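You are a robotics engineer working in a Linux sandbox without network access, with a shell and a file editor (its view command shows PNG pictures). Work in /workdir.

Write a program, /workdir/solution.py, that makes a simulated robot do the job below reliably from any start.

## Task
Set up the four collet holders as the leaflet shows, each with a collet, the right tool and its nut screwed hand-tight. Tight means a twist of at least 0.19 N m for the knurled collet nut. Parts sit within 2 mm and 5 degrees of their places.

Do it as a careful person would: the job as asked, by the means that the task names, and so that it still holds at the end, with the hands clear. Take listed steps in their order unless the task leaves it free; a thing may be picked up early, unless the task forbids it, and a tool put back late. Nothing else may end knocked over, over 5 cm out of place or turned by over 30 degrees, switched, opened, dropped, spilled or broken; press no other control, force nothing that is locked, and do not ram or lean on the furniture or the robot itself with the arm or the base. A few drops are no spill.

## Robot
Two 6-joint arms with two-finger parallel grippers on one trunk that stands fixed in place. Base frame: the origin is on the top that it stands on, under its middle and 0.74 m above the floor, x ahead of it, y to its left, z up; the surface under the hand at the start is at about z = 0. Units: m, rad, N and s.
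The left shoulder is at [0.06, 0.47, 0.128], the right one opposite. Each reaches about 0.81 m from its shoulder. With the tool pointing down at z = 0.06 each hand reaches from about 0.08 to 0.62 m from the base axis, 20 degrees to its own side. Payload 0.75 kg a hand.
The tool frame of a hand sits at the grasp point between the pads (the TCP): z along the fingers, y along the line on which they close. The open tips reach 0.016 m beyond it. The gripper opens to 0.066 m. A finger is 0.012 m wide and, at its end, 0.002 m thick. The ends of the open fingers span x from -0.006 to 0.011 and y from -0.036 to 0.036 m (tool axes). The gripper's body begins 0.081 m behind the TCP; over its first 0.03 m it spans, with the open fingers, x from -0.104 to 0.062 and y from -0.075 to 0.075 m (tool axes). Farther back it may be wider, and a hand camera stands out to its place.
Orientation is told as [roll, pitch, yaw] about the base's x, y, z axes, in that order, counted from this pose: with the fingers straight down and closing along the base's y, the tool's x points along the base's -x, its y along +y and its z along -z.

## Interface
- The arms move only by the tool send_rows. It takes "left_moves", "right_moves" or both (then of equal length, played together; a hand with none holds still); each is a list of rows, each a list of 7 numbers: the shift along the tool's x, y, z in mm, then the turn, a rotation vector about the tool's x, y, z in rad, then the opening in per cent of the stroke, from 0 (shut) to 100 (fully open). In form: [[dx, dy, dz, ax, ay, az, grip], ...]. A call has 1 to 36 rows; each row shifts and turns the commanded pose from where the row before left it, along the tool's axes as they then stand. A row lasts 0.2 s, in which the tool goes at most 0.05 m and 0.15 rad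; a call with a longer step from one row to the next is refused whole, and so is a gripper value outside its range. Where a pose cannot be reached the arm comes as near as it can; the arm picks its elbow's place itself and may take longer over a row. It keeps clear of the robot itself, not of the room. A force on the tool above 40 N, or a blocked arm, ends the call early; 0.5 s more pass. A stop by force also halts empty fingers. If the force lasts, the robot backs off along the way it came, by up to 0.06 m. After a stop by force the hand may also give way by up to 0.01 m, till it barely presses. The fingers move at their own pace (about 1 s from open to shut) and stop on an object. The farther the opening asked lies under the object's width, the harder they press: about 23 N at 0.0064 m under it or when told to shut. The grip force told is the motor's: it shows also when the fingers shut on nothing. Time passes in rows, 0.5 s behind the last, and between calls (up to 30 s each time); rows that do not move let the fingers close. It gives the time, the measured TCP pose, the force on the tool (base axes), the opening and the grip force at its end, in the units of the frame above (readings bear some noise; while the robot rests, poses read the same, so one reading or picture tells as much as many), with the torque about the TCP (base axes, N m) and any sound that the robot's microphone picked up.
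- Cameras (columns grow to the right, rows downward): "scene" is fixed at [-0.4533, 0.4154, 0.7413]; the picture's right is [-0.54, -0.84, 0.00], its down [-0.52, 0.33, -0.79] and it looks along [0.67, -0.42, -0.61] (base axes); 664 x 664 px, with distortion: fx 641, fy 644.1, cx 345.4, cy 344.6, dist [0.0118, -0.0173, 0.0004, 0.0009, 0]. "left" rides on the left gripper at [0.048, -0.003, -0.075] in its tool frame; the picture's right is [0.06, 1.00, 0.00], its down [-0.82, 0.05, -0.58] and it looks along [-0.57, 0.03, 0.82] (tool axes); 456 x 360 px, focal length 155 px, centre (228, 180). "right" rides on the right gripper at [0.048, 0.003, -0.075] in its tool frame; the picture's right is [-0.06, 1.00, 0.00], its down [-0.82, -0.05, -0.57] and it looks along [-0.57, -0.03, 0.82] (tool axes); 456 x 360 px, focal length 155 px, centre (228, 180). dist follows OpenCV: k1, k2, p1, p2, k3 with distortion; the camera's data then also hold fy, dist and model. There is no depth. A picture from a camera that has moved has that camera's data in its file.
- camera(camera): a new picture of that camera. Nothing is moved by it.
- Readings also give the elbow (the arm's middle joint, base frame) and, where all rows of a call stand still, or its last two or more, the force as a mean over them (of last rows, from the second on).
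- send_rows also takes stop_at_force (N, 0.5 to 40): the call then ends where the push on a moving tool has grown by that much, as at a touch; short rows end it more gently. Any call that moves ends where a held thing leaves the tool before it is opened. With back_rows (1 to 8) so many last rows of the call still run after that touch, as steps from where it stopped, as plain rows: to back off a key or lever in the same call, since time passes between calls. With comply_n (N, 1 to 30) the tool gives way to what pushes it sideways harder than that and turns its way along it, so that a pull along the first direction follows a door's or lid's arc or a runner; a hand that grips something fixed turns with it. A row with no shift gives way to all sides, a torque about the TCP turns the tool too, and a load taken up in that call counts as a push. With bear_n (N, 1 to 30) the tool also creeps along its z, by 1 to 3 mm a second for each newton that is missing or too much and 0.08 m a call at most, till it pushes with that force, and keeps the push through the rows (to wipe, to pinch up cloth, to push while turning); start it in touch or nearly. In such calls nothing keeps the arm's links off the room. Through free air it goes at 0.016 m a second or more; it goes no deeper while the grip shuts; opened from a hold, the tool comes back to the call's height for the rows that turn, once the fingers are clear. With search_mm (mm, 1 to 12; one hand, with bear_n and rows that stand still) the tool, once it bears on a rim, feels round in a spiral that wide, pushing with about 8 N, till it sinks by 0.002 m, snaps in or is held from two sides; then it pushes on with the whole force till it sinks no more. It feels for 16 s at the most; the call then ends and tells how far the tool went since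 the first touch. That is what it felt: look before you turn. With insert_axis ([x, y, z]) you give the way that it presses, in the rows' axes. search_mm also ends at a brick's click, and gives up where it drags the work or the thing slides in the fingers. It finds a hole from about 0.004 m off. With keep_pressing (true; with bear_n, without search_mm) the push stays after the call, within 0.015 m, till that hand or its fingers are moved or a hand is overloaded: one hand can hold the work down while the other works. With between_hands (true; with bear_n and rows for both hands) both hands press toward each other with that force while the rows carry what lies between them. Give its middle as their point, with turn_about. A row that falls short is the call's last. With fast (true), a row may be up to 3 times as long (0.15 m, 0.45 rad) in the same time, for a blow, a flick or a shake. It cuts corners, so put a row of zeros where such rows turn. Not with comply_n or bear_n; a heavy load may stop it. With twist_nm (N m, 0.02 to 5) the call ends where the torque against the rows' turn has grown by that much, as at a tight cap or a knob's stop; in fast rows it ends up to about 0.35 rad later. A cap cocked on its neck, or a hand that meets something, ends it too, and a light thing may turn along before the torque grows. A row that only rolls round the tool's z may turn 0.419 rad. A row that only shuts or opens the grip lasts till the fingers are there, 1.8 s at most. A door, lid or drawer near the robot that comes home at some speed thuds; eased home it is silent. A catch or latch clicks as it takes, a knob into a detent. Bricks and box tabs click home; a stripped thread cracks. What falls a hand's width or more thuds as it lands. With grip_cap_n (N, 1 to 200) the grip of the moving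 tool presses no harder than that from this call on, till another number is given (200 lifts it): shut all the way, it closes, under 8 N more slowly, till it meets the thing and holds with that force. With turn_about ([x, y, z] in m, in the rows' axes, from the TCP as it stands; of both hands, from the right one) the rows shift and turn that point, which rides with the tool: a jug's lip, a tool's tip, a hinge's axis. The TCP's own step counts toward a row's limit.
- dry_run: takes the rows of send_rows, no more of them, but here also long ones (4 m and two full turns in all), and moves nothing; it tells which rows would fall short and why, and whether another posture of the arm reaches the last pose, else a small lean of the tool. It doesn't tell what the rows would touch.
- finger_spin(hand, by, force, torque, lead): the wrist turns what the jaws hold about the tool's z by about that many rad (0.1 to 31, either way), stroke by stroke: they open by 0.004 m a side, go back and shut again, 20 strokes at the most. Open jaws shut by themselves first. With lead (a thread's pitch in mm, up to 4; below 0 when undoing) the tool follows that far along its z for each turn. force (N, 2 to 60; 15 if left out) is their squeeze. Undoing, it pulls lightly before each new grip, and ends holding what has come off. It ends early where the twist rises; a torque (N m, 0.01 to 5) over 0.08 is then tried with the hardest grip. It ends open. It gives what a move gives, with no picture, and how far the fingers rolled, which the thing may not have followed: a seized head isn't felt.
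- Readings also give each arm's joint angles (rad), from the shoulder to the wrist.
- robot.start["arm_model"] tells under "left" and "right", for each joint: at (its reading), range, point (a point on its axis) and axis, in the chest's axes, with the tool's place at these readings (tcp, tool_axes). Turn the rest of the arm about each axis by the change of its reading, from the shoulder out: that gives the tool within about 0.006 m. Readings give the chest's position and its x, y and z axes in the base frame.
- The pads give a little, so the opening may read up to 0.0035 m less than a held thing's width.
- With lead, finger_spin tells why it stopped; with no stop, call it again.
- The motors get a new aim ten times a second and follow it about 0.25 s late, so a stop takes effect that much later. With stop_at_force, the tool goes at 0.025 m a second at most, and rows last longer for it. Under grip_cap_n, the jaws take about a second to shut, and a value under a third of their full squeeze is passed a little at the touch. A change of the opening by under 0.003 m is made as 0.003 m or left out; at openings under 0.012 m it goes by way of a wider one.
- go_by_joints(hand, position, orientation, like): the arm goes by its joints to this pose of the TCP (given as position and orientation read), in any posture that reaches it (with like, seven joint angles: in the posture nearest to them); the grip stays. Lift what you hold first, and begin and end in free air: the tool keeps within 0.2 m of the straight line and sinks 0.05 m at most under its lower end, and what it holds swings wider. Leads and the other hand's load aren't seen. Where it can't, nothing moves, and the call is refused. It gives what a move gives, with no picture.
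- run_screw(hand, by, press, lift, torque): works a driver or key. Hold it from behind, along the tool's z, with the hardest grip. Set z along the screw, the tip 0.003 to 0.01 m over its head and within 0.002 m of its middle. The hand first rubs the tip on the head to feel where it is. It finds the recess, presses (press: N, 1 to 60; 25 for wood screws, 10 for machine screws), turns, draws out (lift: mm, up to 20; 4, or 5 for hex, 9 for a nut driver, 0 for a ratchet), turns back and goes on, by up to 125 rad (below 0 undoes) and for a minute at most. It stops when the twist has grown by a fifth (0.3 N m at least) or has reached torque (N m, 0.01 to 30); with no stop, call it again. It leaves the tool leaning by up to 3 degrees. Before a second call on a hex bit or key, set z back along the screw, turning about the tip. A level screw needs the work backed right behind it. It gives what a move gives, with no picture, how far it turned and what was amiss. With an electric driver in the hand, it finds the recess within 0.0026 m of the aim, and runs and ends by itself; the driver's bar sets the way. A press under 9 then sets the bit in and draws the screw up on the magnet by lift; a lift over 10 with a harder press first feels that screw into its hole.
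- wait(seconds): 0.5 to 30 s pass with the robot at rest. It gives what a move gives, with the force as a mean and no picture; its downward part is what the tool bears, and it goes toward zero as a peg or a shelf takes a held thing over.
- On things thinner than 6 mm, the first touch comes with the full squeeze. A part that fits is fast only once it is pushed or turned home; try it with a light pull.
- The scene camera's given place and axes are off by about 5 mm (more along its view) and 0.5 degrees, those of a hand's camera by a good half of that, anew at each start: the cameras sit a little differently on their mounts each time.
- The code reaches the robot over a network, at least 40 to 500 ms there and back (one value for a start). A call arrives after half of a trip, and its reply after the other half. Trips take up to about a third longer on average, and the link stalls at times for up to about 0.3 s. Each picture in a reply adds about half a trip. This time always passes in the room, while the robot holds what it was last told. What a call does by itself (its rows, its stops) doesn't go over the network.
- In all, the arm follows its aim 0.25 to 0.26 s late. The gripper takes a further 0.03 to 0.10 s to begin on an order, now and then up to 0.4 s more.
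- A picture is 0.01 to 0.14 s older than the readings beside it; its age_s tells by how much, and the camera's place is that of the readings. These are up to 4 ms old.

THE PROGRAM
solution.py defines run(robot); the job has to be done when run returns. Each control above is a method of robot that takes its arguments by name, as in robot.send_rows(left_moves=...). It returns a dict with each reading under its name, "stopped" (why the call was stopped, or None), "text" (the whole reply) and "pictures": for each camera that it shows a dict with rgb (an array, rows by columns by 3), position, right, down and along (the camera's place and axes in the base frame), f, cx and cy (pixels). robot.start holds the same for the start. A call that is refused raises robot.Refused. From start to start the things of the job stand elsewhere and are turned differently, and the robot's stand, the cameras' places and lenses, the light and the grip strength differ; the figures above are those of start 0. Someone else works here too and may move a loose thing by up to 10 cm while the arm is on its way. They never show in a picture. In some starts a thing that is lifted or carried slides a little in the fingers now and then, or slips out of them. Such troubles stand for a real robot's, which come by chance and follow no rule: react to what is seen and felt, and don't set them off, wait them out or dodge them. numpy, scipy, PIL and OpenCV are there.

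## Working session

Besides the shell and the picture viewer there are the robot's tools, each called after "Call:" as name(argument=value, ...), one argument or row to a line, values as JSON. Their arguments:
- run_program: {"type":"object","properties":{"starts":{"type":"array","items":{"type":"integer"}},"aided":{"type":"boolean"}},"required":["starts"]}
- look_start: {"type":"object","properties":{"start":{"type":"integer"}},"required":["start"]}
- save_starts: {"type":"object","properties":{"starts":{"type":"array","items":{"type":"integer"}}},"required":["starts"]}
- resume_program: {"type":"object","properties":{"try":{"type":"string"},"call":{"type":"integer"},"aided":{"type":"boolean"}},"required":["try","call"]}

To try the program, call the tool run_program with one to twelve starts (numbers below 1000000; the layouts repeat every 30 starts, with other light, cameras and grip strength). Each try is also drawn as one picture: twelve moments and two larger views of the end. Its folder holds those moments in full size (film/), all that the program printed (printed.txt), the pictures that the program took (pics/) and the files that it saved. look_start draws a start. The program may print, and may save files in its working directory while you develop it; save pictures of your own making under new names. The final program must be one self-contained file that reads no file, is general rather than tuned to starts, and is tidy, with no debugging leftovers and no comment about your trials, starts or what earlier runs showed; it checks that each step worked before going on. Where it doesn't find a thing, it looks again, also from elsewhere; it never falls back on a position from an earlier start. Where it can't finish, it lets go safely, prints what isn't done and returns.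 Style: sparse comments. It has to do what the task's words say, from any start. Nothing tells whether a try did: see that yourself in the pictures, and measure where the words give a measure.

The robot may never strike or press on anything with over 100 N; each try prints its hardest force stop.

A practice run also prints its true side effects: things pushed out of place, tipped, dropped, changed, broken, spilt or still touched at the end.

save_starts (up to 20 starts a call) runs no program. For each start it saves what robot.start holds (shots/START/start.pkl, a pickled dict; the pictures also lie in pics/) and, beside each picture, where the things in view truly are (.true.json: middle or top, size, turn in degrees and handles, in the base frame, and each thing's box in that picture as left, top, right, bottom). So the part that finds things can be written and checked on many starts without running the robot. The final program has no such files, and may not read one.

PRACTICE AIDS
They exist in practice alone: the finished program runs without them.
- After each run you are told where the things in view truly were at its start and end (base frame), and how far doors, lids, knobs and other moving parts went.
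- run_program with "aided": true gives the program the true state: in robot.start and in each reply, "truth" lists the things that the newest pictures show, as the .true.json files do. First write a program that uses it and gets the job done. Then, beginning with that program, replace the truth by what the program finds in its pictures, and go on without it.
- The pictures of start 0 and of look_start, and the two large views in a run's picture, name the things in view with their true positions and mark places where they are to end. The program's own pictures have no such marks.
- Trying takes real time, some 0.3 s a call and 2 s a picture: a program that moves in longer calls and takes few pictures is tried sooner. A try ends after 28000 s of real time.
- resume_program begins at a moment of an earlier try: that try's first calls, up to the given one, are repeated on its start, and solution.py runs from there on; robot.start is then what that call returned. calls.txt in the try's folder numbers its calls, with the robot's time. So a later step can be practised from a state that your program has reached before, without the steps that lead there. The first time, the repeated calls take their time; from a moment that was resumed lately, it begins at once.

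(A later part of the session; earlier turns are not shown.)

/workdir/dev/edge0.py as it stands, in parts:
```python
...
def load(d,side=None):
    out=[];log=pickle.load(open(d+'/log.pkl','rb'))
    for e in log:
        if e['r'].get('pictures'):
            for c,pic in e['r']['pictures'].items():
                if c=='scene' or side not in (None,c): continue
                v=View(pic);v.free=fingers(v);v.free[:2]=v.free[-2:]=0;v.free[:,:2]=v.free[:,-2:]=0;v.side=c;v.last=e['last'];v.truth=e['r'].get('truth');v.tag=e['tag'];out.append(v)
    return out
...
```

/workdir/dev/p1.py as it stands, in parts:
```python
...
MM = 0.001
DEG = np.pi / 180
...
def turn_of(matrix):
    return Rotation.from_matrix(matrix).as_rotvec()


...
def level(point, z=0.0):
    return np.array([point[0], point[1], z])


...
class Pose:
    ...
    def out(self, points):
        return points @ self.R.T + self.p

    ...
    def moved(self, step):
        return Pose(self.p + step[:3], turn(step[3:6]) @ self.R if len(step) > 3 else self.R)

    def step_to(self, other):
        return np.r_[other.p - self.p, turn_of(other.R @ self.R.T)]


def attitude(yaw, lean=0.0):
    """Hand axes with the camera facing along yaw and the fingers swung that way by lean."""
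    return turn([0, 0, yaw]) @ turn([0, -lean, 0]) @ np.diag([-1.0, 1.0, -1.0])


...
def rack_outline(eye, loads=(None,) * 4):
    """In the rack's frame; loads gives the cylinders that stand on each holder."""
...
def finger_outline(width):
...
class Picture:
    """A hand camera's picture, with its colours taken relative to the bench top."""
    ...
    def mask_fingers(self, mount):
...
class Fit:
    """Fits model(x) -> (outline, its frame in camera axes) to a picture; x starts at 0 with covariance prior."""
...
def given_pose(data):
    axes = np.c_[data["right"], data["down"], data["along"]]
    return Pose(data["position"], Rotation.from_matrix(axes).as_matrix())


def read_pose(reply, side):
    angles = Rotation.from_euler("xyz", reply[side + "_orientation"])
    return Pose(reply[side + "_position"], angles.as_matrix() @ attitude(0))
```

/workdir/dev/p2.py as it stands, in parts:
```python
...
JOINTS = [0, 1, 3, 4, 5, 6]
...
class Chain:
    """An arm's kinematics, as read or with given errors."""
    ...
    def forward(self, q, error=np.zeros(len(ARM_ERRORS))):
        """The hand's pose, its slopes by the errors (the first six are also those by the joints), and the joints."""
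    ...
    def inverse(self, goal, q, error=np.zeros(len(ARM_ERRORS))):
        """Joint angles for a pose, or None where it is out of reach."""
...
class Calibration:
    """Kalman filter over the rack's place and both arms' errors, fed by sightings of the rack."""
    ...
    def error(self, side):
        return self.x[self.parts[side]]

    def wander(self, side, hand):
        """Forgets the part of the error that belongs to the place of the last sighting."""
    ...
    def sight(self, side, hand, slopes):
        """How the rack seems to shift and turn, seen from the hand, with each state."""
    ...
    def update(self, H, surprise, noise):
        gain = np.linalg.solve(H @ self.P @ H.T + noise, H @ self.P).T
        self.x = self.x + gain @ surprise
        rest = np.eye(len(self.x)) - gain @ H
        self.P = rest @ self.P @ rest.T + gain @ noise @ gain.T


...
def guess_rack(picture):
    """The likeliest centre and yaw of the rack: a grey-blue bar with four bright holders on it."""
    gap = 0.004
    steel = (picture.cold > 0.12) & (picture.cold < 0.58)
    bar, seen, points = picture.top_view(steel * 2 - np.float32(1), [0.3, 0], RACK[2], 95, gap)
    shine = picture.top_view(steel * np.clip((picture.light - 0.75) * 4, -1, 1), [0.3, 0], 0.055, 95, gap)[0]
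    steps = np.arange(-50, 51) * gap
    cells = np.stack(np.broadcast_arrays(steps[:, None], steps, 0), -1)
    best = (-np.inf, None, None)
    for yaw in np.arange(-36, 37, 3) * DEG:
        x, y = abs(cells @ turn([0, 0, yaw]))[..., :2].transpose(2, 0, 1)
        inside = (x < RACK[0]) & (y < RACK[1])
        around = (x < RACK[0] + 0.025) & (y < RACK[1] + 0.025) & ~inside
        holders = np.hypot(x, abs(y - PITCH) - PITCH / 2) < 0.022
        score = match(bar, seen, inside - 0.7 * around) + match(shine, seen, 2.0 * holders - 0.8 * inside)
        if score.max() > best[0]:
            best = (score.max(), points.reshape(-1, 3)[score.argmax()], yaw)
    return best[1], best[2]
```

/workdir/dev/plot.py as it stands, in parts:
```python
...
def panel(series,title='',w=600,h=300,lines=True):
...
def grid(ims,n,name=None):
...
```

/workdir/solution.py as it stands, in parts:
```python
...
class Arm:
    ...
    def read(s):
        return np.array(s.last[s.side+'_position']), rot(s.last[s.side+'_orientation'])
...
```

View /workdir/v/a.png

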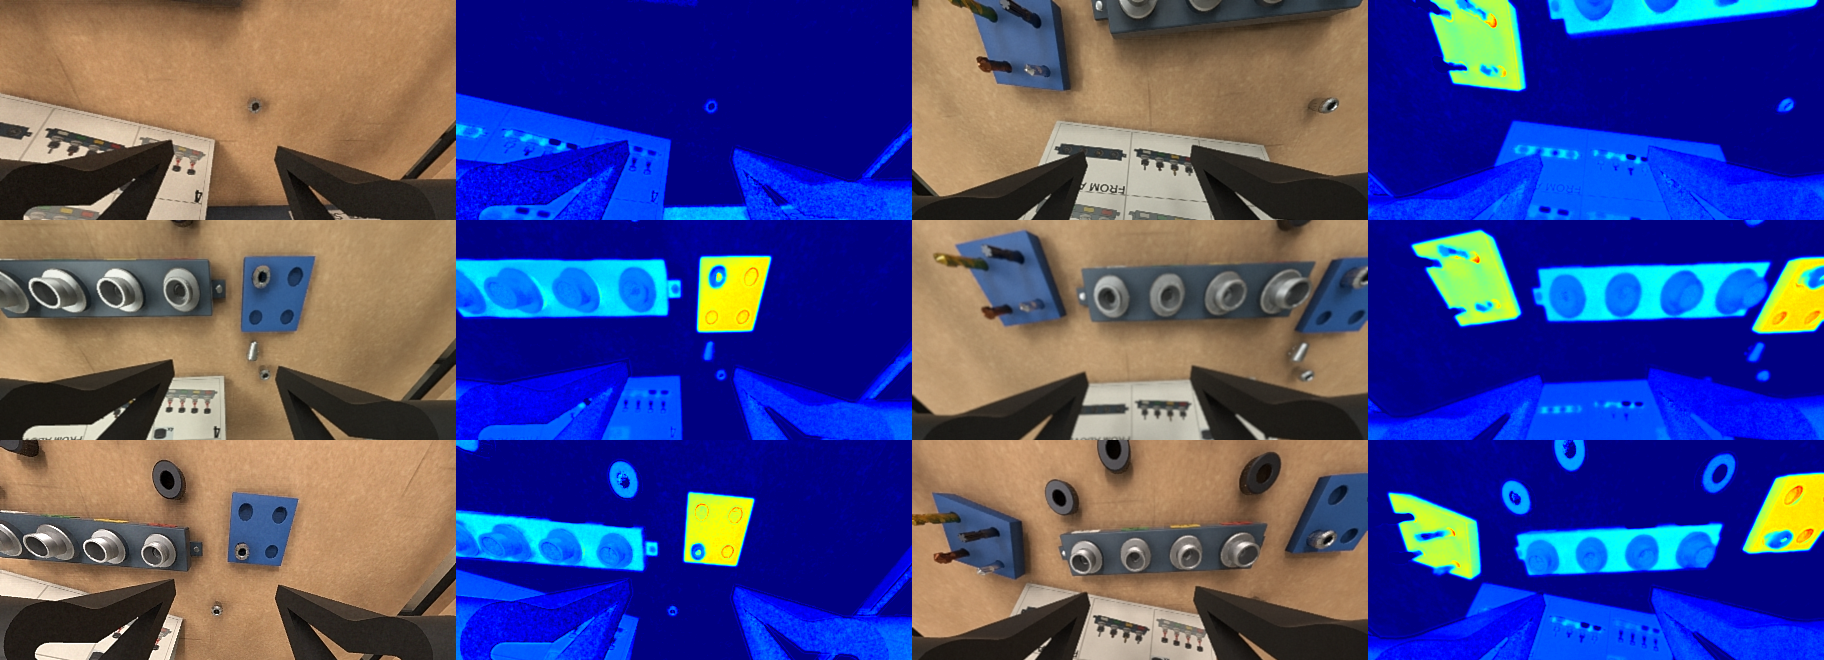

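```bash
cd /workdir && sed -i 's/picture.cold < 0.58/picture.cold < 0.5/' dev/p2.py && python3 - <<'E'
import pickle,numpy as np
s=pickle.load(open('shots/0/start.pkl','rb'))
for k,v in s['arm_model']['left'].items(): print(k,v)
print(s['text'][:1500])
E
cat > dev/p3.py <<'E'
from p2 import *  #DEV


# ---------------------------------------------------------------- arms

STROKE = 0.066
PLAY = np.array([8, 24, 12, 10, 9, 10]) * 0.0005    # half of each joint's dead band


class Trouble(Exception):
    """A step did not work."""


def straight(a, b, gap=0.04, angle=0.13):
    step = a.step_to(b)
    count = int(max(norm(step[:3]) / gap, norm(step[3:]) / angle)) + 1
    return [a.moved(step * (k + 1) / count) for k in range(count)]


class Arm:
    """Moves one hand to true poses, allowing for the arm's errors and the play in its joints."""

    def __init__(self, robot, side, calibration):
        self.robot, self.side, self.calibration = robot, side, calibration
        self.sign = 1 if side == "left" else -1
        self.chain = Chain(robot.start, side)
        self.shoulder = level(self.chain.points[0])
        self.note(robot.start)
        self.aim, self.slack = self.read, np.zeros(6)
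        self.opening = self.width
        self.given_mount = self.mount = self.read.inverse() @ given_pose(robot.start["pictures"][side])
        self.mount_fits = []

    def note(self, reply):
        self.reply, self.read = reply, read_pose(reply, self.side)
        self.width = reply[self.side + "_gripper_width"]
        self.force = np.array(reply[self.side + "_ft_force"])
        told = np.array(reply[self.side + "_joint angles"])[JOINTS]
        q = self.chain.inverse(self.read, told)
        self.q = told if q is None else q

    @property
    def pose(self):
        return self.chain.forward(self.q, self.calibration.error(self.side))[0]

    def joints_for(self, goal):
        q = self.chain.inverse(goal, self.q, self.calibration.error(self.side))
        if q is None:
            raise Trouble("a pose is out of reach")
        return q

    def rows(self, aims):
        steps = [a.inverse() @ b for a, b in zip([self.aim] + aims, aims)]
        grip = min(100.0, 100 * self.opening / STROKE)
        return [[*(step.p / MM).tolist(), *turn_of(step.R).tolist(), grip] for step in steps]

    def send(self, aims, **options):
        """Plays commanded poses; tells whether something stopped them."""
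        for first in range(0, len(aims), 36):
            some = aims[first:first + 36]
            before, aimed = self.q, self.aim
            self.note(self.robot.send_rows(**{self.side + "_moves": self.rows(some)}, **options))
            self.aim = some[-1]
            slopes = self.chain.forward(self.q)[1][:, :6]
            for a, b in zip([aimed] + some, some):
                self.slack = np.clip(self.slack + np.linalg.lstsq(slopes, a.step_to(b), 1e-3)[0], -PLAY, PLAY)
            if self.reply["stopped"] or norm(self.read.step_to(self.aim)[:3]) > 0.04:
                self.aim, self.slack = self.read, np.zeros(6)
                return True
        return False

    def aim_for(self, goal, share=1.0):
        """The command that brings the hand to a true pose."""
        q = self.joints_for(goal)
        change = q - self.q
        extra = (np.sign(change) * PLAY - self.slack) * (abs(change) > 0.0008) * share
        there, slopes, _ = self.chain.forward(q)
        return there.moved(self.read.step_to(self.aim) + slopes[:, :6] @ extra)

    def move(self, goal, gap=0.04, **options):
        return self.send(straight(self.aim, self.aim_for(goal), gap), **options)

    def settle(self, goal, within=0.6 * MM, tries=5):
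        for _ in range(tries):
            miss = self.pose.step_to(goal)
            if norm(miss[:3]) < within and norm(miss[3:]) < 12 * within:
                break
            self.move(goal, 0.02)

    def grip(self, opening, **options):
        self.opening = opening
        self.send([self.aim], **options)

    def look(self):
        data = self.robot.camera(camera=self.side)["pictures"][self.side]
        picture = Picture(data, self.width)
        if self.width > 0.06 and len(self.mount_fits) < 5:
            fit = Fit(picture, lambda x: (finger_outline(self.width), self.given_mount.moved(x).inverse()),
                      [2 * MM] * 3 + [0.25 * DEG] * 3, noise=0.5)
            if fit.score > 0.6:
                self.mount_fits.append(fit.x)
                self.mount = self.given_mount.moved(np.median(self.mount_fits, 0))
        picture.mask_fingers(self.mount)
        self.calibration.wander(self.side, self.pose)
        self.place_picture(picture)
        return picture

    def place_picture(self, picture):
        hand, slopes, _ = self.chain.forward(self.q, self.calibration.error(self.side))
        picture.pose = hand @ self.mount
        return self.calibration.sight(self.side, hand, slopes)

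    def sight_rack(self, picture, loads=(None,) * 4, tries=3):
        """Improves the calibration from the rack in a picture; tells whether it was seen well."""
        H = self.place_picture(picture)
        rack, camera, prior = self.calibration.rack(), picture.pose.inverse(), H @ self.calibration.P @ H.T

        def model(x):
            frame = camera @ rack.moved(x)
            return rack_outline(frame.inverse().p, loads), frame

        fit = Fit(picture, model, prior, tries)
        trace("rack", picture, fit)  #DEV
        if fit.score < 0.4 or fit.seen < 50:
            return False
        spread = np.linalg.inv(fit.information + np.eye(6))
        self.calibration.update(H, fit.x + spread @ np.linalg.solve(prior, fit.x), 4 * spread)
        self.place_picture(picture)
        return True

    def find_rack(self, picture):
        filter_ = self.calibration
        kept = filter_.x.copy(), filter_.P.copy()
        centre, yaw = guess_rack(picture)
        if filter_.P[0, 0] > 0.05 ** 2:
            filter_.x[:3] = centre[0], centre[1], yaw
        across = np.zeros((3, 6))
        across[:2, :3], across[2, 5] = np.linalg.svd([centre - picture.pose.p])[2][1:], 1
        surprise = np.r_[level(centre) - filter_.rack().p, 0, 0, yaw - filter_.x[2]]
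        filter_.update(across @ self.place_picture(picture), across @ surprise, np.diag([0.008, 0.008, 2.5 * DEG]) ** 2)
        if self.sight_rack(picture, tries=8):
            return True
        filter_.x, filter_.P = kept
        self.place_picture(picture)
        return False
E
cat > dev/dbg.py <<'E'
import pickle, json, time as _time
np.set_printoptions(suppress=True, precision=2, linewidth=220)
LOGF = open('log.txt', 'w')
PICS = []
CTX = {}
def log(*a):
    print(*a, file=LOGF); LOGF.flush()
def draw(pic, outs, f=2):
    im = cv2.resize(np.clip(pic.colour*[200,160,115],0,255)[...,::-1].astype(np.uint8)*1, None, fx=f, fy=f, interpolation=cv2.INTER_CUBIC)
    for o, fr in outs:
        uv, n = pic.trace(o, fr)
        for (a, b), k in zip(uv, o[:, 6]):
            if k > 0 and abs(a) < 2000 and abs(b) < 2000:
                cv2.circle(im, (int(((a+.5)*f-.5)*16), int(((b+.5)*f-.5)*16)), 12, (0, 0, 255), -1, cv2.LINE_AA, 4)
    return im
def trace(tag, pic, fit):
    log('  fit', tag, 'pic', CTX.get('n'), 'score %.2f seen %d' % (fit.score, fit.seen), 'x', fit.x*1000, 'sd', fit.spread()*1000)
    pic.__dict__.setdefault('outs', []).append(fit.model(fit.x))
    cv2.imwrite('f%03d.jpg' % CTX.get('n', 0), draw(pic, pic.outs)[:480], [cv2.IMWRITE_JPEG_QUALITY, 88])
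class Spy:
    def __init__(s, robot):
        s.r = robot; s.start = robot.start; s.Refused = robot.Refused; s.truth = robot.start.get('truth'); s.n = 0; CTX['robot'] = s
    def __getattr__(s, name):
        def call(**kw):
            r = getattr(s.r, name)(**kw); s.n += 1
            if r.get('truth'): s.truth = r['truth']
            if name == 'camera': CTX['n'] = s.n; s.data = r['pictures'][kw['camera']]
            elif name != 'dry_run':
                side = kw.get('hand') or ('left' if 'left_moves' in kw else 'right')
                opts = {k: v for k, v in kw.items() if 'moves' not in k}
                log('  #%d' % s.n, name, side[0], len(kw.get(side+'_moves', [])), opts or '', 't', r['time_s'], 'p', np.array(r[side+'_position'])*1000, 'F', r[side+'_ft_force'], 'w', r[side+'_gripper_width'], r[side+'_grasp_force'], r['stopped'] or '', {k: v for k, v in r.items() if not k.startswith(('left_', 'right_', 'chest', 'text', 'pictures', 'truth', 'time_s', 'stopped'))} or '')
            return r
        return call
def truths(name):
    return [t for t in CTX['robot'].truth if name in t['name'] and (name == t['name'] or 'block' not in t['name'])]
def keep(arm, pic, tag, **kw):
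    PICS.append(dict(tag=tag, n=CTX['n'], side=arm.side, rgb=CTX['robot'].data['rgb'], f=pic.f, cx=pic.centre[0]+.5, cy=pic.centre[1]+.5, width=pic.width, pose=(pic.pose.p, pic.pose.R), mount=(arm.mount.p, arm.mount.R), rack=arm.calibration.x[:3].copy(), truth=CTX['robot'].truth, **kw))
def dump(): pickle.dump(PICS, open('pics.pkl', 'wb'))
E
cat > dev/build.py <<'E'
import sys,re
# usage: build.py final | build.py dev [extra files]
mode=sys.argv[1]
import glob
parts=sorted(glob.glob('/workdir/dev/p[0-9].py'))
if len(sys.argv)>2: parts=[f'/workdir/dev/p{k}.py' for k in sys.argv[2]]
s=''
for p in parts:
    for l in open(p):
        if '#DEV' in l and (mode=='final' or l.startswith('from p')): continue
        s+=l
if mode!='final':
    s+='\n\n'+open('/workdir/dev/dbg.py').read()
    for f in sys.argv[3:]: s+='\n\n'+open('/workdir/dev/'+f).read()
s=re.sub(r'\n{4,}','\n\n\n',s)
open('/workdir/solution.py','w').write(s)
compile(s,'solution.py','exec');print(len(s.splitlines()),'lines')
E
cat > dev/x1.py <<'E'
def boot(robot):
    robot = Spy(robot); C = Calibration()
    L, R = Arm(robot, 'left', C), Arm(robot, 'right', C)
    R.move(Pose([.3, -.42, .27], attitude(0)))
    for A in (L, R):
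        s = A.sign
        A.move(Pose([.28, .10*s, .30], attitude(0))); ok = A.find_rack(A.look()); log('rack', ok, C.x[:3])
        rk = C.rack()
        for dx, dy, z, yaw in ((0, .06, .16, -.6), (0.02, .10, .17, .5), (-.02, .2, .22, -1.4)):
            A.move(Pose(rk.out(np.array([dx, dy*s, z])), attitude(yaw*s))); A.sight_rack(A.look())
        A.move(Pose([.3, .42*s, .27], attitude(0)))
    return robot, C, L, R
def run(robot):
    robot, C, L, R = boot(robot)
    T = robot.start['truth']
    def views(A, t, hs):
        c = np.array(t['centre']); top = t['foot_top_z'][1]
        for dx, dy, h, yaw in hs:
            goal = Pose([c[0]+dx, c[1]+dy, top+h], attitude(yaw))
            A.move(goal)
            for k in range(5):
                m = A.pose.step_to(goal); log('miss', m[:3]/MM, m[3:]/DEG, A.slack*1000)
                if k < 4: A.move(goal, .02)
            keep(A, A.look(), t['name'])
        A.move(Pose([c[0], c[1], .2], attitude(0)))
    hs = [(0, 0, .08, 0), (0, 0, .03, 0), (0.03, 0, .03, 0), (0, 0, .03, -.8)]
    cols = [t for t in T if t['name'] == 'collet']
    for t in cols[1:]: views(L, t, hs)
    views(L, [t for t in T if 'nut' in t['name']][0], hs)
    L.move(Pose([.3, .42, .27], attitude(0)))
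    for t in T:
        if t['name'] in ('spot drill', 'twist drill', 'countersink', 'reamer'): views(R, t, [(0, 0, .05, 0), (0, 0, .035, .8), (-.03, 0, .04, 0)])
    dump()
E
python3 dev/build.py dev 123 x1.py
```

```text
at [0.20141, -0.21433, 0.0, 1.75249, 0.0014, 1.61775, 0.20106]
range [[-3.05433, 3.05433], [-1.81514, 1.22173], [0.0, 0.0], [0.03491, 3.10669], [-3.05433, 3.05433], [-1.8326, 2.19911], [-3.05433, 3.05433]]
point [[0.06, 0.47, -0.048], [0.06, 0.47, 0.0], [0.06, 0.47, 0.0], [0.0545, 0.4711, 0.3058], [0.2503, 0.4311, 0.3124], [0.3482, 0.4111, 0.3157], [0.3468, 0.4113, 0.2109]]
axis [[0.0, 0.0, -1.0], [0.2001, 0.9798, 0.0], [0.0, 0.0, 0.0], [0.2001, 0.9798, 0.0], [-0.9792, 0.2, -0.0327], [0.2002, 0.9798, -0.0013], [0.0142, -0.0016, 0.9999]]
slides [False, False, False, False, False, False, False]
tcp [0.3455, 0.4114, 0.1159]
tool_axes [[-0.9999, -0.0003, 0.0134], [-0.0003, 1.0, 0.0016], [-0.0134, 0.0016, -0.9999]]
time_s: 0.0
left_position: [0.3456, 0.4115, 0.244]
left_orientation: [0.002, 0.014, 0.0]
left_ft_force: [0.1, 0.4, -0.5]
left_wrist_torque: [-0.02, 0.05, 0.0]
left_gripper_width: 0.066
left_grasp_force: 0.0
left_joint angles: [0.201, -0.215, 0.0, 1.752, 0.002, 1.618, 0.201]
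left_elbow: [0.0542, 0.4711, 0.4337]
right_position: [0.3955, -0.4706, 0.2037]
right_orientation: [-0.002, 0.014, 0.002]
right_ft_force: [1.4, -0.1, -0.4]
right_wrist_torque: [-0.04, -0.05, -0.03]
right_gripper_width: 0.066
right_grasp_force: 0.0
right_joint angles: [0.0, -0.066, 0.0, 1.73, -0.002, 1.492, -0.003]
right_elbow: [0.1, -0.47, 0.431]
chest position: [0.0001, 0.0001, 0.1279]
chest axes: [[1.0, 0.0, 0.0], [0.0, 1.0, 0.0], [0.0, 0.0, 1.0]]
679 lines
```

Call:
run_program(
  starts=[0],
  aided=true,
)

```text
start 0: the program ran to its end; ended at 242 s after 196 calls; force stops 0; side effects: none; picture: runs/007_start0/film.png
truly, at the start (base frame, m): collet middle [0.176, 0.364, 0.027], turned -101.0 degrees; spot drill middle [0.307, -0.229, 0.043], turned -71.0 degrees; collet middle [0.121, 0.234, 0.017], turned -143.0 degrees; twist drill middle [0.274, -0.297, 0.05], turned -31.0 degrees; collet middle [0.364, 0.3, 0.017], turned -99.0 degrees; countersink middle [0.325, -0.28, 0.044], turned 9.0 degrees; collet middle [0.219, 0.301, 0.027], turned -50.0 degrees; reamer middle [0.256, -0.246, 0.048], turned 49.0 degrees; knurled collet nut middle [0.202, 0.113, 0.012], turned 52.0 degrees; knurled collet nut middle [0.12, 0.163, 0.012], turned 42.0 degrees; knurled collet nut middle [0.192, -0.033, 0.012], turned -76.0 degrees; knurled collet nut middle [0.093, -0.075, 0.012], turned -138.0 degrees; collet block middle [0.197, 0.333, 0.01], turned -101.0 degrees; tool block middle [0.29, -0.263, 0.016], turned -71.0 degrees; leaflet middle [0.536, 0.043, 0.133], turned -78.0 degrees
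truly, at the end (base frame, m): collet middle [0.176, 0.364, 0.027], turned -101.0 degrees; spot drill middle [0.307, -0.229, 0.043], turned -71.0 degrees; collet middle [0.181, 0.219, 0.017], turned -144.0 degrees; twist drill middle [0.274, -0.297, 0.05], turned -31.0 degrees; collet middle [0.364, 0.3, 0.017], turned -99.0 degrees; countersink middle [0.325, -0.28, 0.044], turned 9.0 degrees; collet middle [0.219, 0.301, 0.027], turned -50.0 degrees; reamer middle [0.256, -0.246, 0.048], turned 49.0 degrees; knurled collet nut middle [0.202, 0.113, 0.012], turned 52.0 degrees; knurled collet nut middle [0.12, 0.163, 0.012], turned 42.0 degrees; knurled collet nut middle [0.192, -0.033, 0.012], turned -76.0 degrees; knurled collet nut middle [0.093, -0.075, 0.012], turned -138.0 degrees; tool block middle [0.29, -0.263, 0.016], turned -71.0 degrees; collet block middle [0.197, 0.333, 0.01], turned -101.0 degrees; leaflet middle [0.536, 0.043, 0.133], turned -78.0 degrees
```

```bash
cd /workdir && grep -E "fit|rack" runs/007_start0/log.txt | cut -c1-200; grep miss runs/007_start0/log.txt | head -40 | cut -c1-120; python3 - <<'E'
import numpy as np,re
M=[[float(x) for x in re.findall(r'-?\d+\.?\d*',l)[:6]] for l in open('/workdir/runs/007_start0/log.txt') if l.startswith('miss')]
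M=np.array(M).reshape(-1,5,6);np.set_printoptions(precision=2,suppress=True)
print(np.sqrt((M**2).mean(0)))
E
```

```text
  fit rack pic 3 score 0.82 seen 457 x [  7.02   1.94  -4.77  36.48 -81.19 -20.2 ] sd [0.33 0.26 0.54 4.75 5.36 1.7 ]
rack True [ 0.27  0.04 -0.05]
  fit rack pic 5 score 0.80 seen 267 x [ 1.7   1.6   1.42 -0.3  -2.5   4.99] sd [0.22 0.23 0.5  4.17 3.69 1.85]
  fit rack pic 7 score 0.78 seen 308 x [  2.19  -0.48   0.87   0.3  -10.78   0.43] sd [0.23 0.22 0.34 4.   3.85 1.45]
  fit rack pic 9 score 0.83 seen 453 x [-2.3  -0.95 -0.96 -0.04 -2.66  1.49] sd [0.36 0.84 0.74 3.57 6.07 1.71]
  fit rack pic 12 score 0.75 seen 450 x [  6.55   7.83  -8.42 -15.73 -22.54  11.14] sd [0.32 0.45 0.69 4.29 5.17 1.61]
rack True [ 0.27  0.04 -0.02]
  fit rack pic 14 score 0.77 seen 245 x [-0.56  0.06  3.03 -2.27  3.56 -0.41] sd [0.24 0.25 0.56 4.43 4.02 2.06]
  fit rack pic 16 score 0.72 seen 297 x [0.18 3.14 0.86 6.54 3.13 0.11] sd [0.24 0.22 0.33 3.71 3.99 1.52]
  fit rack pic 18 score 0.71 seen 431 x [ 1.3   0.24  0.32 -3.45 -0.57 -1.03] sd [0.35 0.89 0.77 3.79 5.55 1.97]
miss [-1.09 -3.86 -2.09] [-0.48  1.55  0.51] [ 4.  12.  -6.  -5.  -4.5  5. ]
miss [-0.19 -0.89  1.76] [ 0.08 -0.33 -0.03] [-4.  12.  -6.   5.  -4.5 -5. ]
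miss [ 1.4  -2.61  2.15] [-0.84 -0.02 -0.16] [ 4.  12.  -6.  -5.   4.5  5. ]
miss [-0.49 -0.17 -1.81] [0.66 0.08 0.03] [ -4.  -12.   -6.    5.   -4.5  -5. ]
miss [ 0.24 -0.14  0.83] [-0.35 -0.04 -0.02] [ 4.  12.  -6.  -5.   4.5  5. ]
miss [-1.33  1.93 -0.73] [ 0.13 -0.27 -0.3 ] [-4.  12.   6.   5.  -4.5 -5. ]
miss [-0.41  0.47 -0.56] [0.36 0.36 0.09] [  4.  -12.    6.   -5.   -4.5   5. ]
miss [ 0.48 -1.61  1.42] [-0.32 -0.11  0.29] [-4.  12.  -6.   5.   4.5 -5. ]
miss [-0.17 -0.94 -1.07] [ 0.03 -0.16 -0.75] [ -3.89 -12.    -6.     4.41   4.5    5.  ]
miss [0.02 0.43 1.69] [-0.41  0.3   0.85] [ 4.  12.  -6.  -5.  -4.5 -5. ]
miss [ 1.14 -0.99  0.54] [ 0.16 -0.47 -0.5 ] [-4.  12.  -6.   5.   4.5 -5. ]
miss [-0.32  1.41 -0.54] [-0.32  0.12  0.31] [ 4.  12.  -6.  -5.   4.5  5. ]
miss [-0.23  1.5  -3.01] [ 1.    0.17 -0.17] [ -4.  -12.    6.    5.   -4.5  -5. ]
miss [ 0.24 -2.03  3.  ] [-1.01 -0.22  0.31] [ 4.   12.   -6.   -5.    4.5  -4.01]
miss [ 1.05  2.28 -2.85] [ 0.99  0.05 -0.05] [  3.97 -12.    -6.     5.    -4.5    5.  ]
miss [-2.13 -1.8   0.12] [-0.3   0.48  0.3 ] [  4.  -12.    6.   -5.   -4.5  -5. ]
miss [ 1.15 -1.36  2.34] [-0.66 -0.15 -0.61] [ 4.  12.  -6.   5.  -4.5  5. ]
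miss [-0.79  0.74 -1.27] [ 0.44 -0.27 -0.07] [ -4.  -12.   -6.    5.   -4.5  -5. ]
miss [ 0.46 -0.97  1.15] [-0.59  0.25  0.31] [ 4.  12.   6.  -5.   4.5  5. ]
miss [-0.27 -0.07 -1.11] [ 0.23 -0.06 -0.07] [ -4.  -12.    6.    5.   -4.5  -5. ]
miss [ 2.4  -1.43  2.03] [ 0.12 -1.15  0.51] [-4.  12.  -6.  -5.  -4.5 -5. ]
miss [-0.15  1.54 -1.42] [ 0.31 -0.02  0.02] [  4.  -12.   -6.   -5.   -4.5   5. ]
miss [-1.56 -0.16 -2.32] [-0.2   0.55 -0.13] [ -4.   -11.69   6.    -5.    -4.5    5.  ]
miss [0.2  1.27 1.7 ] [ 0.3  -0.38  0.4 ] [-4.  12.   6.   5.  -4.5 -5. ]
miss [ 0.86 -0.44 -0.26] [-0.29  0.15 -0.14] [  4.  -12.    6.   -5.    4.5   5. ]
miss [ 0.29 -0.99  0.72] [ 0.09 -0.1  -0.21] [-4.  12.   6.   5.  -4.5 -5. ]
miss [ 0.87 -0.71  1.65] [-0.32 -0.3   0.25] [ 4.  12.  -6.  -5.   4.5  5. ]
miss [-0.59  1.88 -1.98] [ 0.27  0.15 -0.24] [  3.32 -12.    -6.     5.    -4.5    5.  ]
miss [-0.85 -0.93 -0.11] [-0.17  0.1   0.19] [-4.  12.   6.  -5.  -4.5 -5. ]
miss [0.48 0.66 1.2 ] [ 0.19 -0.06 -0.21] [ 4.  11.4  6.   5.  -4.5  5. ]
miss [ 0.98 -3.77 -0.29] [-0.12 -0.18  0.22] [-4.  12.  -6.  -5.   4.5 -5. ]
miss [-0.28  1.77  0.2 ] [-0.14  0.01  0.27] [ 4.   12.   -6.   -4.62 -4.5   5.  ]
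miss [-1.4   1.83 -1.59] [ 0.45  0.15 -0.17] [ -4.  -12.    6.    5.   -4.5  -5. ]
miss [-1.68 -0.94 -0.91] [-0.22  0.37  0.2 ] [ -3.54 -11.99   6.    -5.    -4.5   -4.06]
miss [1.79 1.94 1.17] [ 0.08 -0.    0.19] [  4.   -11.22   6.     5.    -3.88  -3.71]
miss [-0.91 -0.7  -1.49] [-0.07  0.17 -0.03] [  4.  -12.    6.   -5.   -4.5  -5. ]
miss [ 0.95 -0.18  2.01] [-0.09 -0.36 -0.17] [ 4.  12.   6.   5.  -4.5 -5. ]
miss [ 0.32 -0.04 -0.59] [-0.16  0.1   0.36] [  4.  -12.   -6.   -5.   -4.5  -5. ]
miss [-0.37 -0.09  0.13] [ 0.12 -0.04 -0.85] [-4.  12.  -6.   5.  -4.5  5. ]
miss [-0.71  0.45 -0.3 ] [-0.05  0.21  0.81] [  4.   -12.    -5.14  -5.    -4.33  -5.  ]
[[1.43 1.88 2.09 0.48 0.52 0.38]
 [0.95 1.04 1.96 0.34 0.29 0.31]
 [1.13 1.26 1.94 0.42 0.31 0.33]
 [1.11 1.13 1.72 0.42 0.29 0.44]
 [1.01 1.05 1.7  0.39 0.3  0.42]]
```

```bash
cd /workdir && cat > dev/ld.py <<'E'
import sys,pickle,glob,time; sys.path.insert(0,'/workdir/dev')
from p3 import *
from t1 import show
from plot import grid
def load(run):
    out=[]
    for d in pickle.load(open(run+'/pics.pkl','rb')):
        pic=Picture(d,d['width']);pic.pose=Pose(*d['pose']);pic.mount=Pose(*d['mount']);pic.mask_fingers(pic.mount);pic.d=d;out.append(pic)
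    return out
def crop(pic,c,r=45,f=4,gamma=.8):
    im=np.clip(pic.d['rgb'][...,::-1],0,255);im=(255*(im/255)**gamma).astype(np.uint8)
    return cv2.warpAffine(im,np.float32([[f,0,(r-c[0])*f],[0,f,(r-c[1])*f]]),(2*r*f,2*r*f),flags=cv2.INTER_CUBIC)
E
python3 - <<'E'
import sys; sys.path.insert(0,'/workdir/dev')
from ld import *
P=load('runs/007_start0')
grid([crop(p,(228,110),55,3) for p in P[4:]],6,'v/a.png')
E
```

```text
(no output)
```

View /workdir/v/a.png

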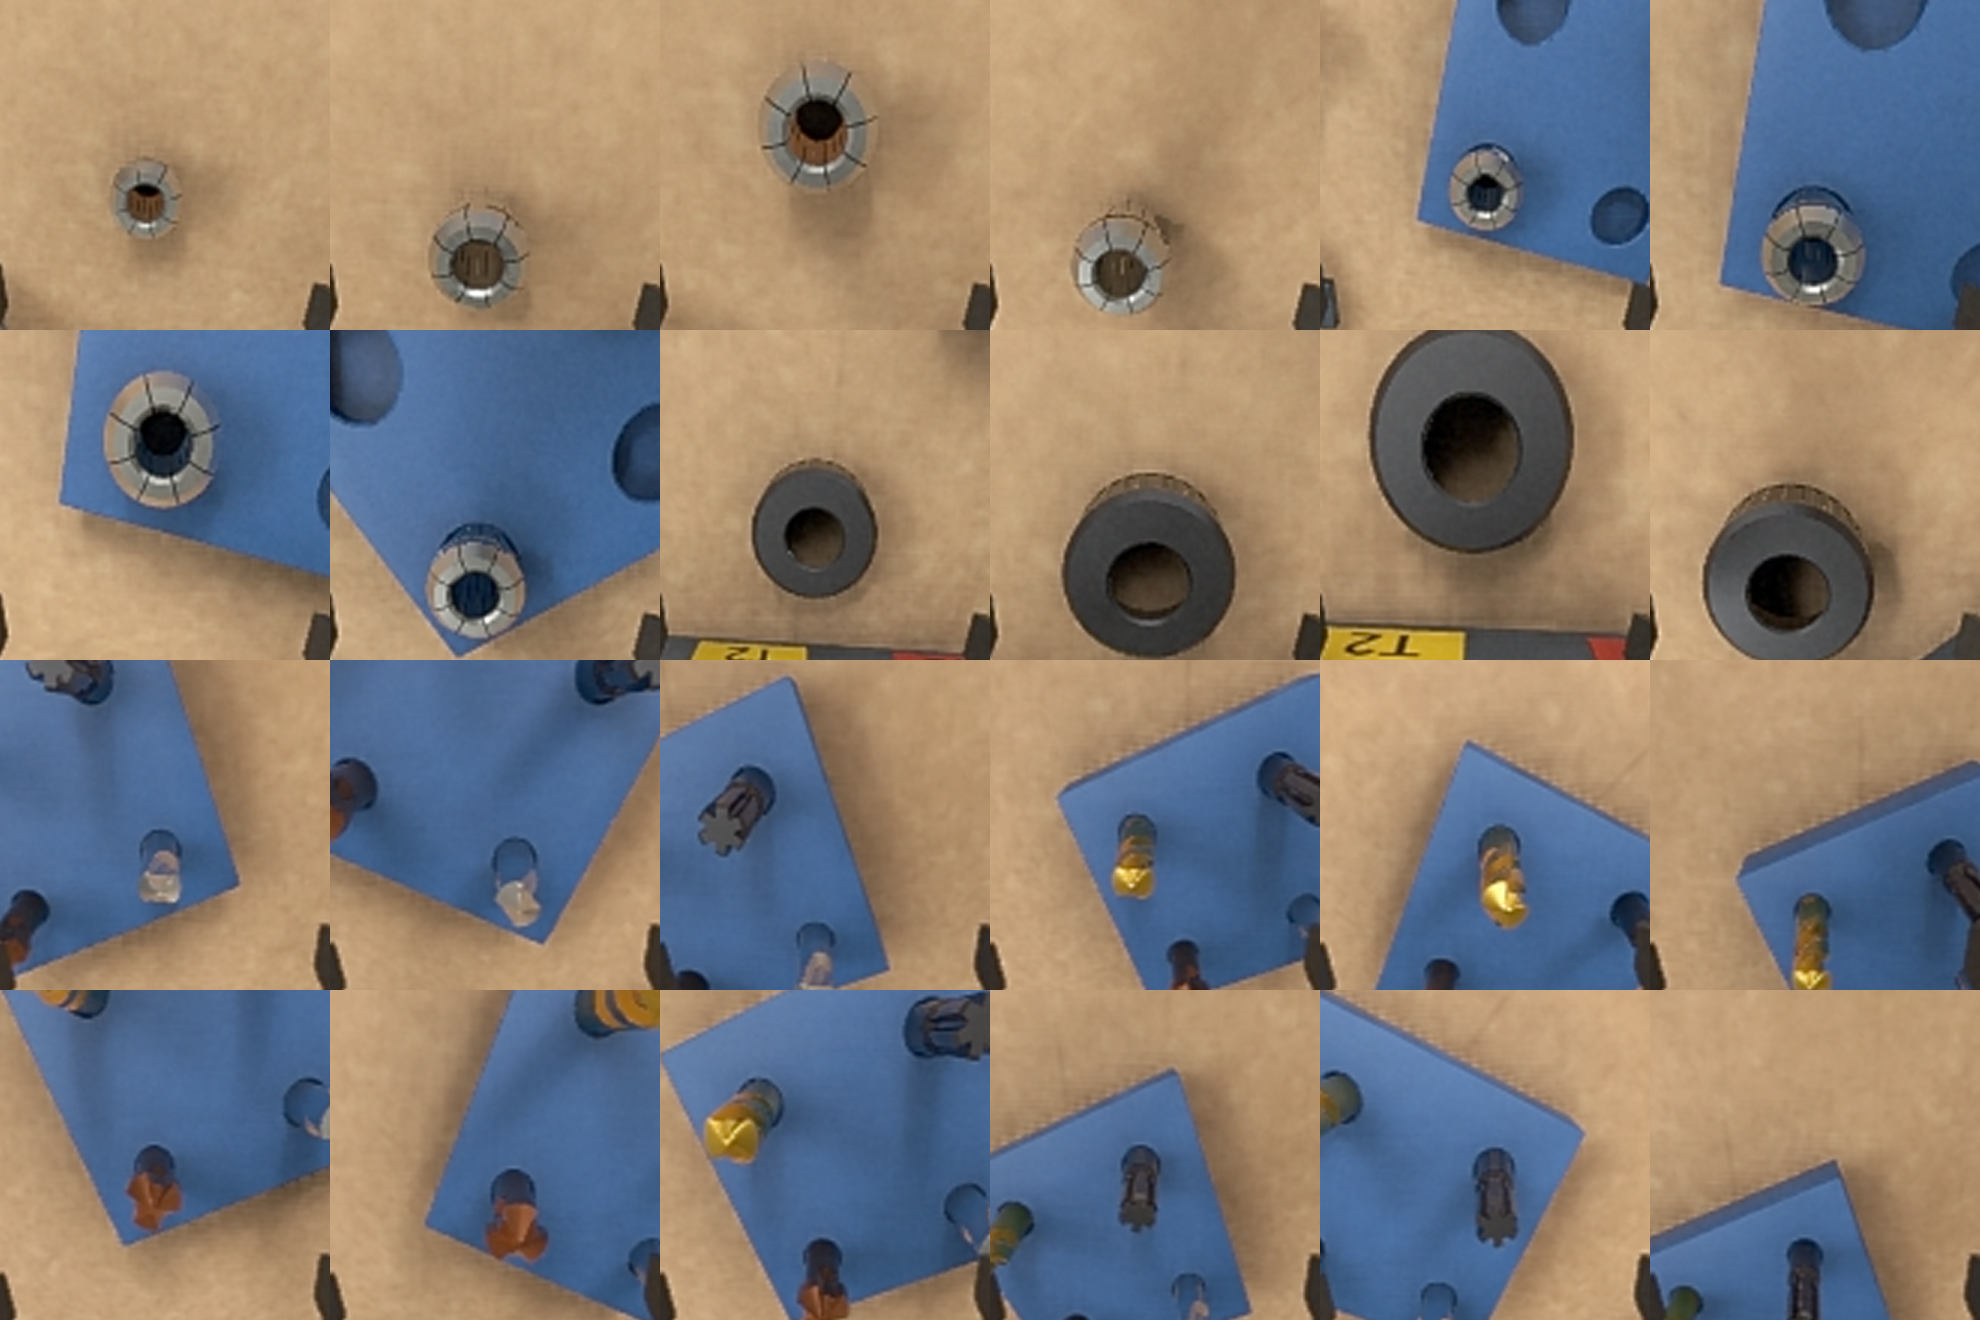

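```bash
cd /workdir && cat > dev/x2.py <<'E'
def run(robot):
    robot = Spy(robot); C = Calibration()
    L = Arm(robot, 'left', C); rng = np.random.default_rng(1); D = []
    for place in ([.28, .12, .14], [.28, -.0, .14]):
        L.move(Pose(place, attitude(0)))
        q0 = L.chain.inverse(L.aim, L.q); qa = q0.copy()
        for k in range(120):
            mode = k // 40
            qa = q0 + .8*(qa-q0) + rng.normal(size=6)*PLAY*1.3
            a = L.chain.forward(qa)[0]
            if mode == 0: L.send([a])
            elif mode == 1: L.send([L.aim.moved(L.aim.step_to(a)*(i+1)/4) for i in range(4)])
            else: L.send([a, a, a])
            D.append(np.r_[mode, qa, L.q, np.array(L.reply['left_joint angles'])[JOINTS]])
    np.save('d.npy', D)
E
python3 dev/build.py dev 123 x2.py
```

```text
661 lines
```

Call:
run_program(
  starts=[0,31],
  aided=true,
)

```text
start 0: the program ran to its end; ended at 337 s after 242 calls; force stops 0; side effects: none; picture: runs/008_start0/film.png
truly, at the start (base frame, m): collet middle [0.176, 0.364, 0.027], turned -101.0 degrees; spot drill middle [0.307, -0.229, 0.043], turned -71.0 degrees; collet middle [0.121, 0.234, 0.017], turned -143.0 degrees; twist drill middle [0.274, -0.297, 0.05], turned -31.0 degrees; collet middle [0.364, 0.3, 0.017], turned -99.0 degrees; countersink middle [0.325, -0.28, 0.044], turned 9.0 degrees; collet middle [0.219, 0.301, 0.027], turned -50.0 degrees; reamer middle [0.256, -0.246, 0.048], turned 49.0 degrees; knurled collet nut middle [0.202, 0.113, 0.012], turned 52.0 degrees; knurled collet nut middle [0.12, 0.163, 0.012], turned 42.0 degrees; knurled collet nut middle [0.192, -0.033, 0.012], turned -76.0 degrees; knurled collet nut middle [0.093, -0.075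, 0.012], turned -138.0 degrees; collet block middle [0.197, 0.333, 0.01], turned -101.0 degrees; tool block middle [0.29, -0.263, 0.016], turned -71.0 degrees; leaflet middle [0.536, 0.043, 0.133], turned -78.0 degrees
truly, at the end (base frame, m): collet middle [0.176, 0.364, 0.027], turned -101.0 degrees; spot drill middle [0.307, -0.229, 0.043], turned -71.0 degrees; collet middle [0.121, 0.234, 0.017], turned -143.0 degrees; twist drill middle [0.274, -0.297, 0.05], turned -31.0 degrees; collet middle [0.364, 0.3, 0.017], turned -99.0 degrees; countersink middle [0.325, -0.28, 0.044], turned 9.0 degrees; collet middle [0.219, 0.301, 0.027], turned -50.0 degrees; reamer middle [0.256, -0.246, 0.048], turned 49.0 degrees; knurled collet nut middle [0.202, 0.113, 0.012], turned 52.0 degrees; knurled collet nut middle [0.12, 0.163, 0.012], turned 42.0 degrees; knurled collet nut middle [0.192, -0.033, 0.012], turned -76.0 degrees; knurled collet nut middle [0.093, -0.075, 0.012], turned -138.0 degrees; leaflet middle [0.536, 0.043, 0.133], turned -78.0 degrees; tool block middle [0.29, -0.263, 0.016], turned -71.0 degrees; collet block middle [0.197, 0.333, 0.01], turned -101.0 degrees

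start 31: the program ran to its end; ended at 322 s after 242 calls; force stops 0; side effects: none; picture: runs/008_start31/film.png
truly, at the start (base frame, m): collet middle [0.139, 0.319, 0.027], turned -62.0 degrees; spot drill middle [0.192, -0.245, 0.043], turned -99.0 degrees; collet middle [0.279, 0.24, 0.017], turned -35.0 degrees; twist drill middle [0.13, -0.29, 0.05], turned -59.0 degrees; collet middle [0.186, 0.193, 0.017], turned 121.0 degrees; countersink middle [0.184, -0.298, 0.044], turned -19.0 degrees; collet middle [0.264, 0.173, 0.017], turned -85.0 degrees; reamer middle [0.139, -0.236, 0.048], turned 21.0 degrees; knurled collet nut middle [0.152, 0.085, 0.012], turned 177.0 degrees; knurled collet nut middle [0.056, 0.099, 0.012], turned -91.0 degrees; knurled collet nut middle [0.154, -0.039, 0.012], turned -17.0 degrees; knurled collet nut middle [-0.028, -0.103, 0.012], turned -78.0 degrees; leaflet middle [0.492, -0.101, 0.133], turned -100.0 degrees; collet block middle [0.176, 0.307, 0.01], turned -62.0 degrees; tool block middle [0.161, -0.267, 0.016], turned -99.0 degrees
truly, at the end (base frame, m): collet middle [0.139, 0.319, 0.027], turned -62.0 degrees; spot drill middle [0.192, -0.245, 0.043], turned -99.0 degrees; collet middle [0.279, 0.24, 0.017], turned -35.0 degrees; twist drill middle [0.13, -0.29, 0.05], turned -59.0 degrees; collet middle [0.186, 0.193, 0.017], turned 121.0 degrees; countersink middle [0.184, -0.298, 0.044], turned -19.0 degrees; collet middle [0.264, 0.173, 0.017], turned -85.0 degrees; reamer middle [0.139, -0.236, 0.048], turned 21.0 degrees; knurled collet nut middle [0.152, 0.085, 0.012], turned 177.0 degrees; knurled collet nut middle [0.056, 0.099, 0.012], turned -91.0 degrees; knurled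 collet nut middle [0.154, -0.039, 0.012], turned -17.0 degrees; knurled collet nut middle [-0.028, -0.103, 0.012], turned -78.0 degrees; collet block middle [0.176, 0.307, 0.01], turned -62.0 degrees; leaflet middle [0.492, -0.101, 0.133], turned -100.0 degrees; tool block middle [0.161, -0.267, 0.016], turned -99.0 degrees
```

```bash
cd /workdir && cat > dev/an8.py <<'E'
import sys; sys.path.insert(0,'dev')
from plot import *
ims=[]
for run,sl in (('008_start0',slice(0,120)),('008_start0',slice(120,240)),('008_start31',slice(0,120))):
    D=np.load(f'runs/{run}/d.npy')[sl]
    for j in range(6):
        dq=np.diff(D[:,7+j])*1000;e=(D[1:,1+j]-D[1:,7+j])*1000;m=D[1:,0]
        ims.append(panel([(dq[m==k],e[m==k]) for k in range(3)],f'j{j} cmd-read vs dq',w=320,h=300,lines=False))
grid(ims,6,'v/a.png')
D=np.load('runs/008_start0/d.npy');np.set_printoptions(precision=1,suppress=True,linewidth=200)
print((D[:14,7:13]-D[0,7:13]).T*1000);print((D[:14,13:]-D[0,13:]).T*1000)
E
python3 dev/an8.py
```

```text
[[  0.   -0.6  -1.5  -4.  -18.7  -7.4  -7.2  -7.7  -5.2   2.4   2.4   1.8   1.7   1.9]
 [  0.    9.4   8.9   9.  -14.1 -27.5 -39.6 -46.8 -45.7 -45.  -42.3 -21.3 -11.5 -11.3]
 [  0.   -1.9  -4.5  -5.1  -6.8  -6.4 -10.1  -9.5 -10.6 -10.2 -10.9 -20.9 -22.2 -21.8]
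 [  0.   -1.1   4.1   3.1   3.   13.5  14.2  13.2  10.5   5.4   0.8   1.    5.2   5.4]
 [  0.    2.5   2.7  10.8  10.9   9.   10.1   9.    3.8   3.1   2.9   8.5   8.5   2. ]
 [  0.    8.7   4.4   6.    8.4  12.3   7.3   2.9  -1.2  -1.5  -5.3  -5.8  -8.8 -15.5]]
[[  0.   0.   0.  -3. -19.  -7.  -7.  -7.  -5.   4.   4.   4.   2.   2.]
 [  0.   7.   7.   7. -15. -28. -42. -47. -47. -47. -43. -22. -12. -12.]
 [  0.   0.  -2.  -4.  -5.  -5.  -7.  -9.  -9.  -9.  -9. -19. -19. -19.]
 [  0.  -1.   6.   6.   4.  14.  14.  14.  11.   6.   0.   0.   6.   6.]
 [  0.   0.   0.   8.   8.   8.   8.   8.   3.   3.   1.   7.   5.  -2.]
 [  0.   8.   5.   5.   7.  10.   7.   3.  -2.   0.  -6.  -7.  -9. -16.]]
```

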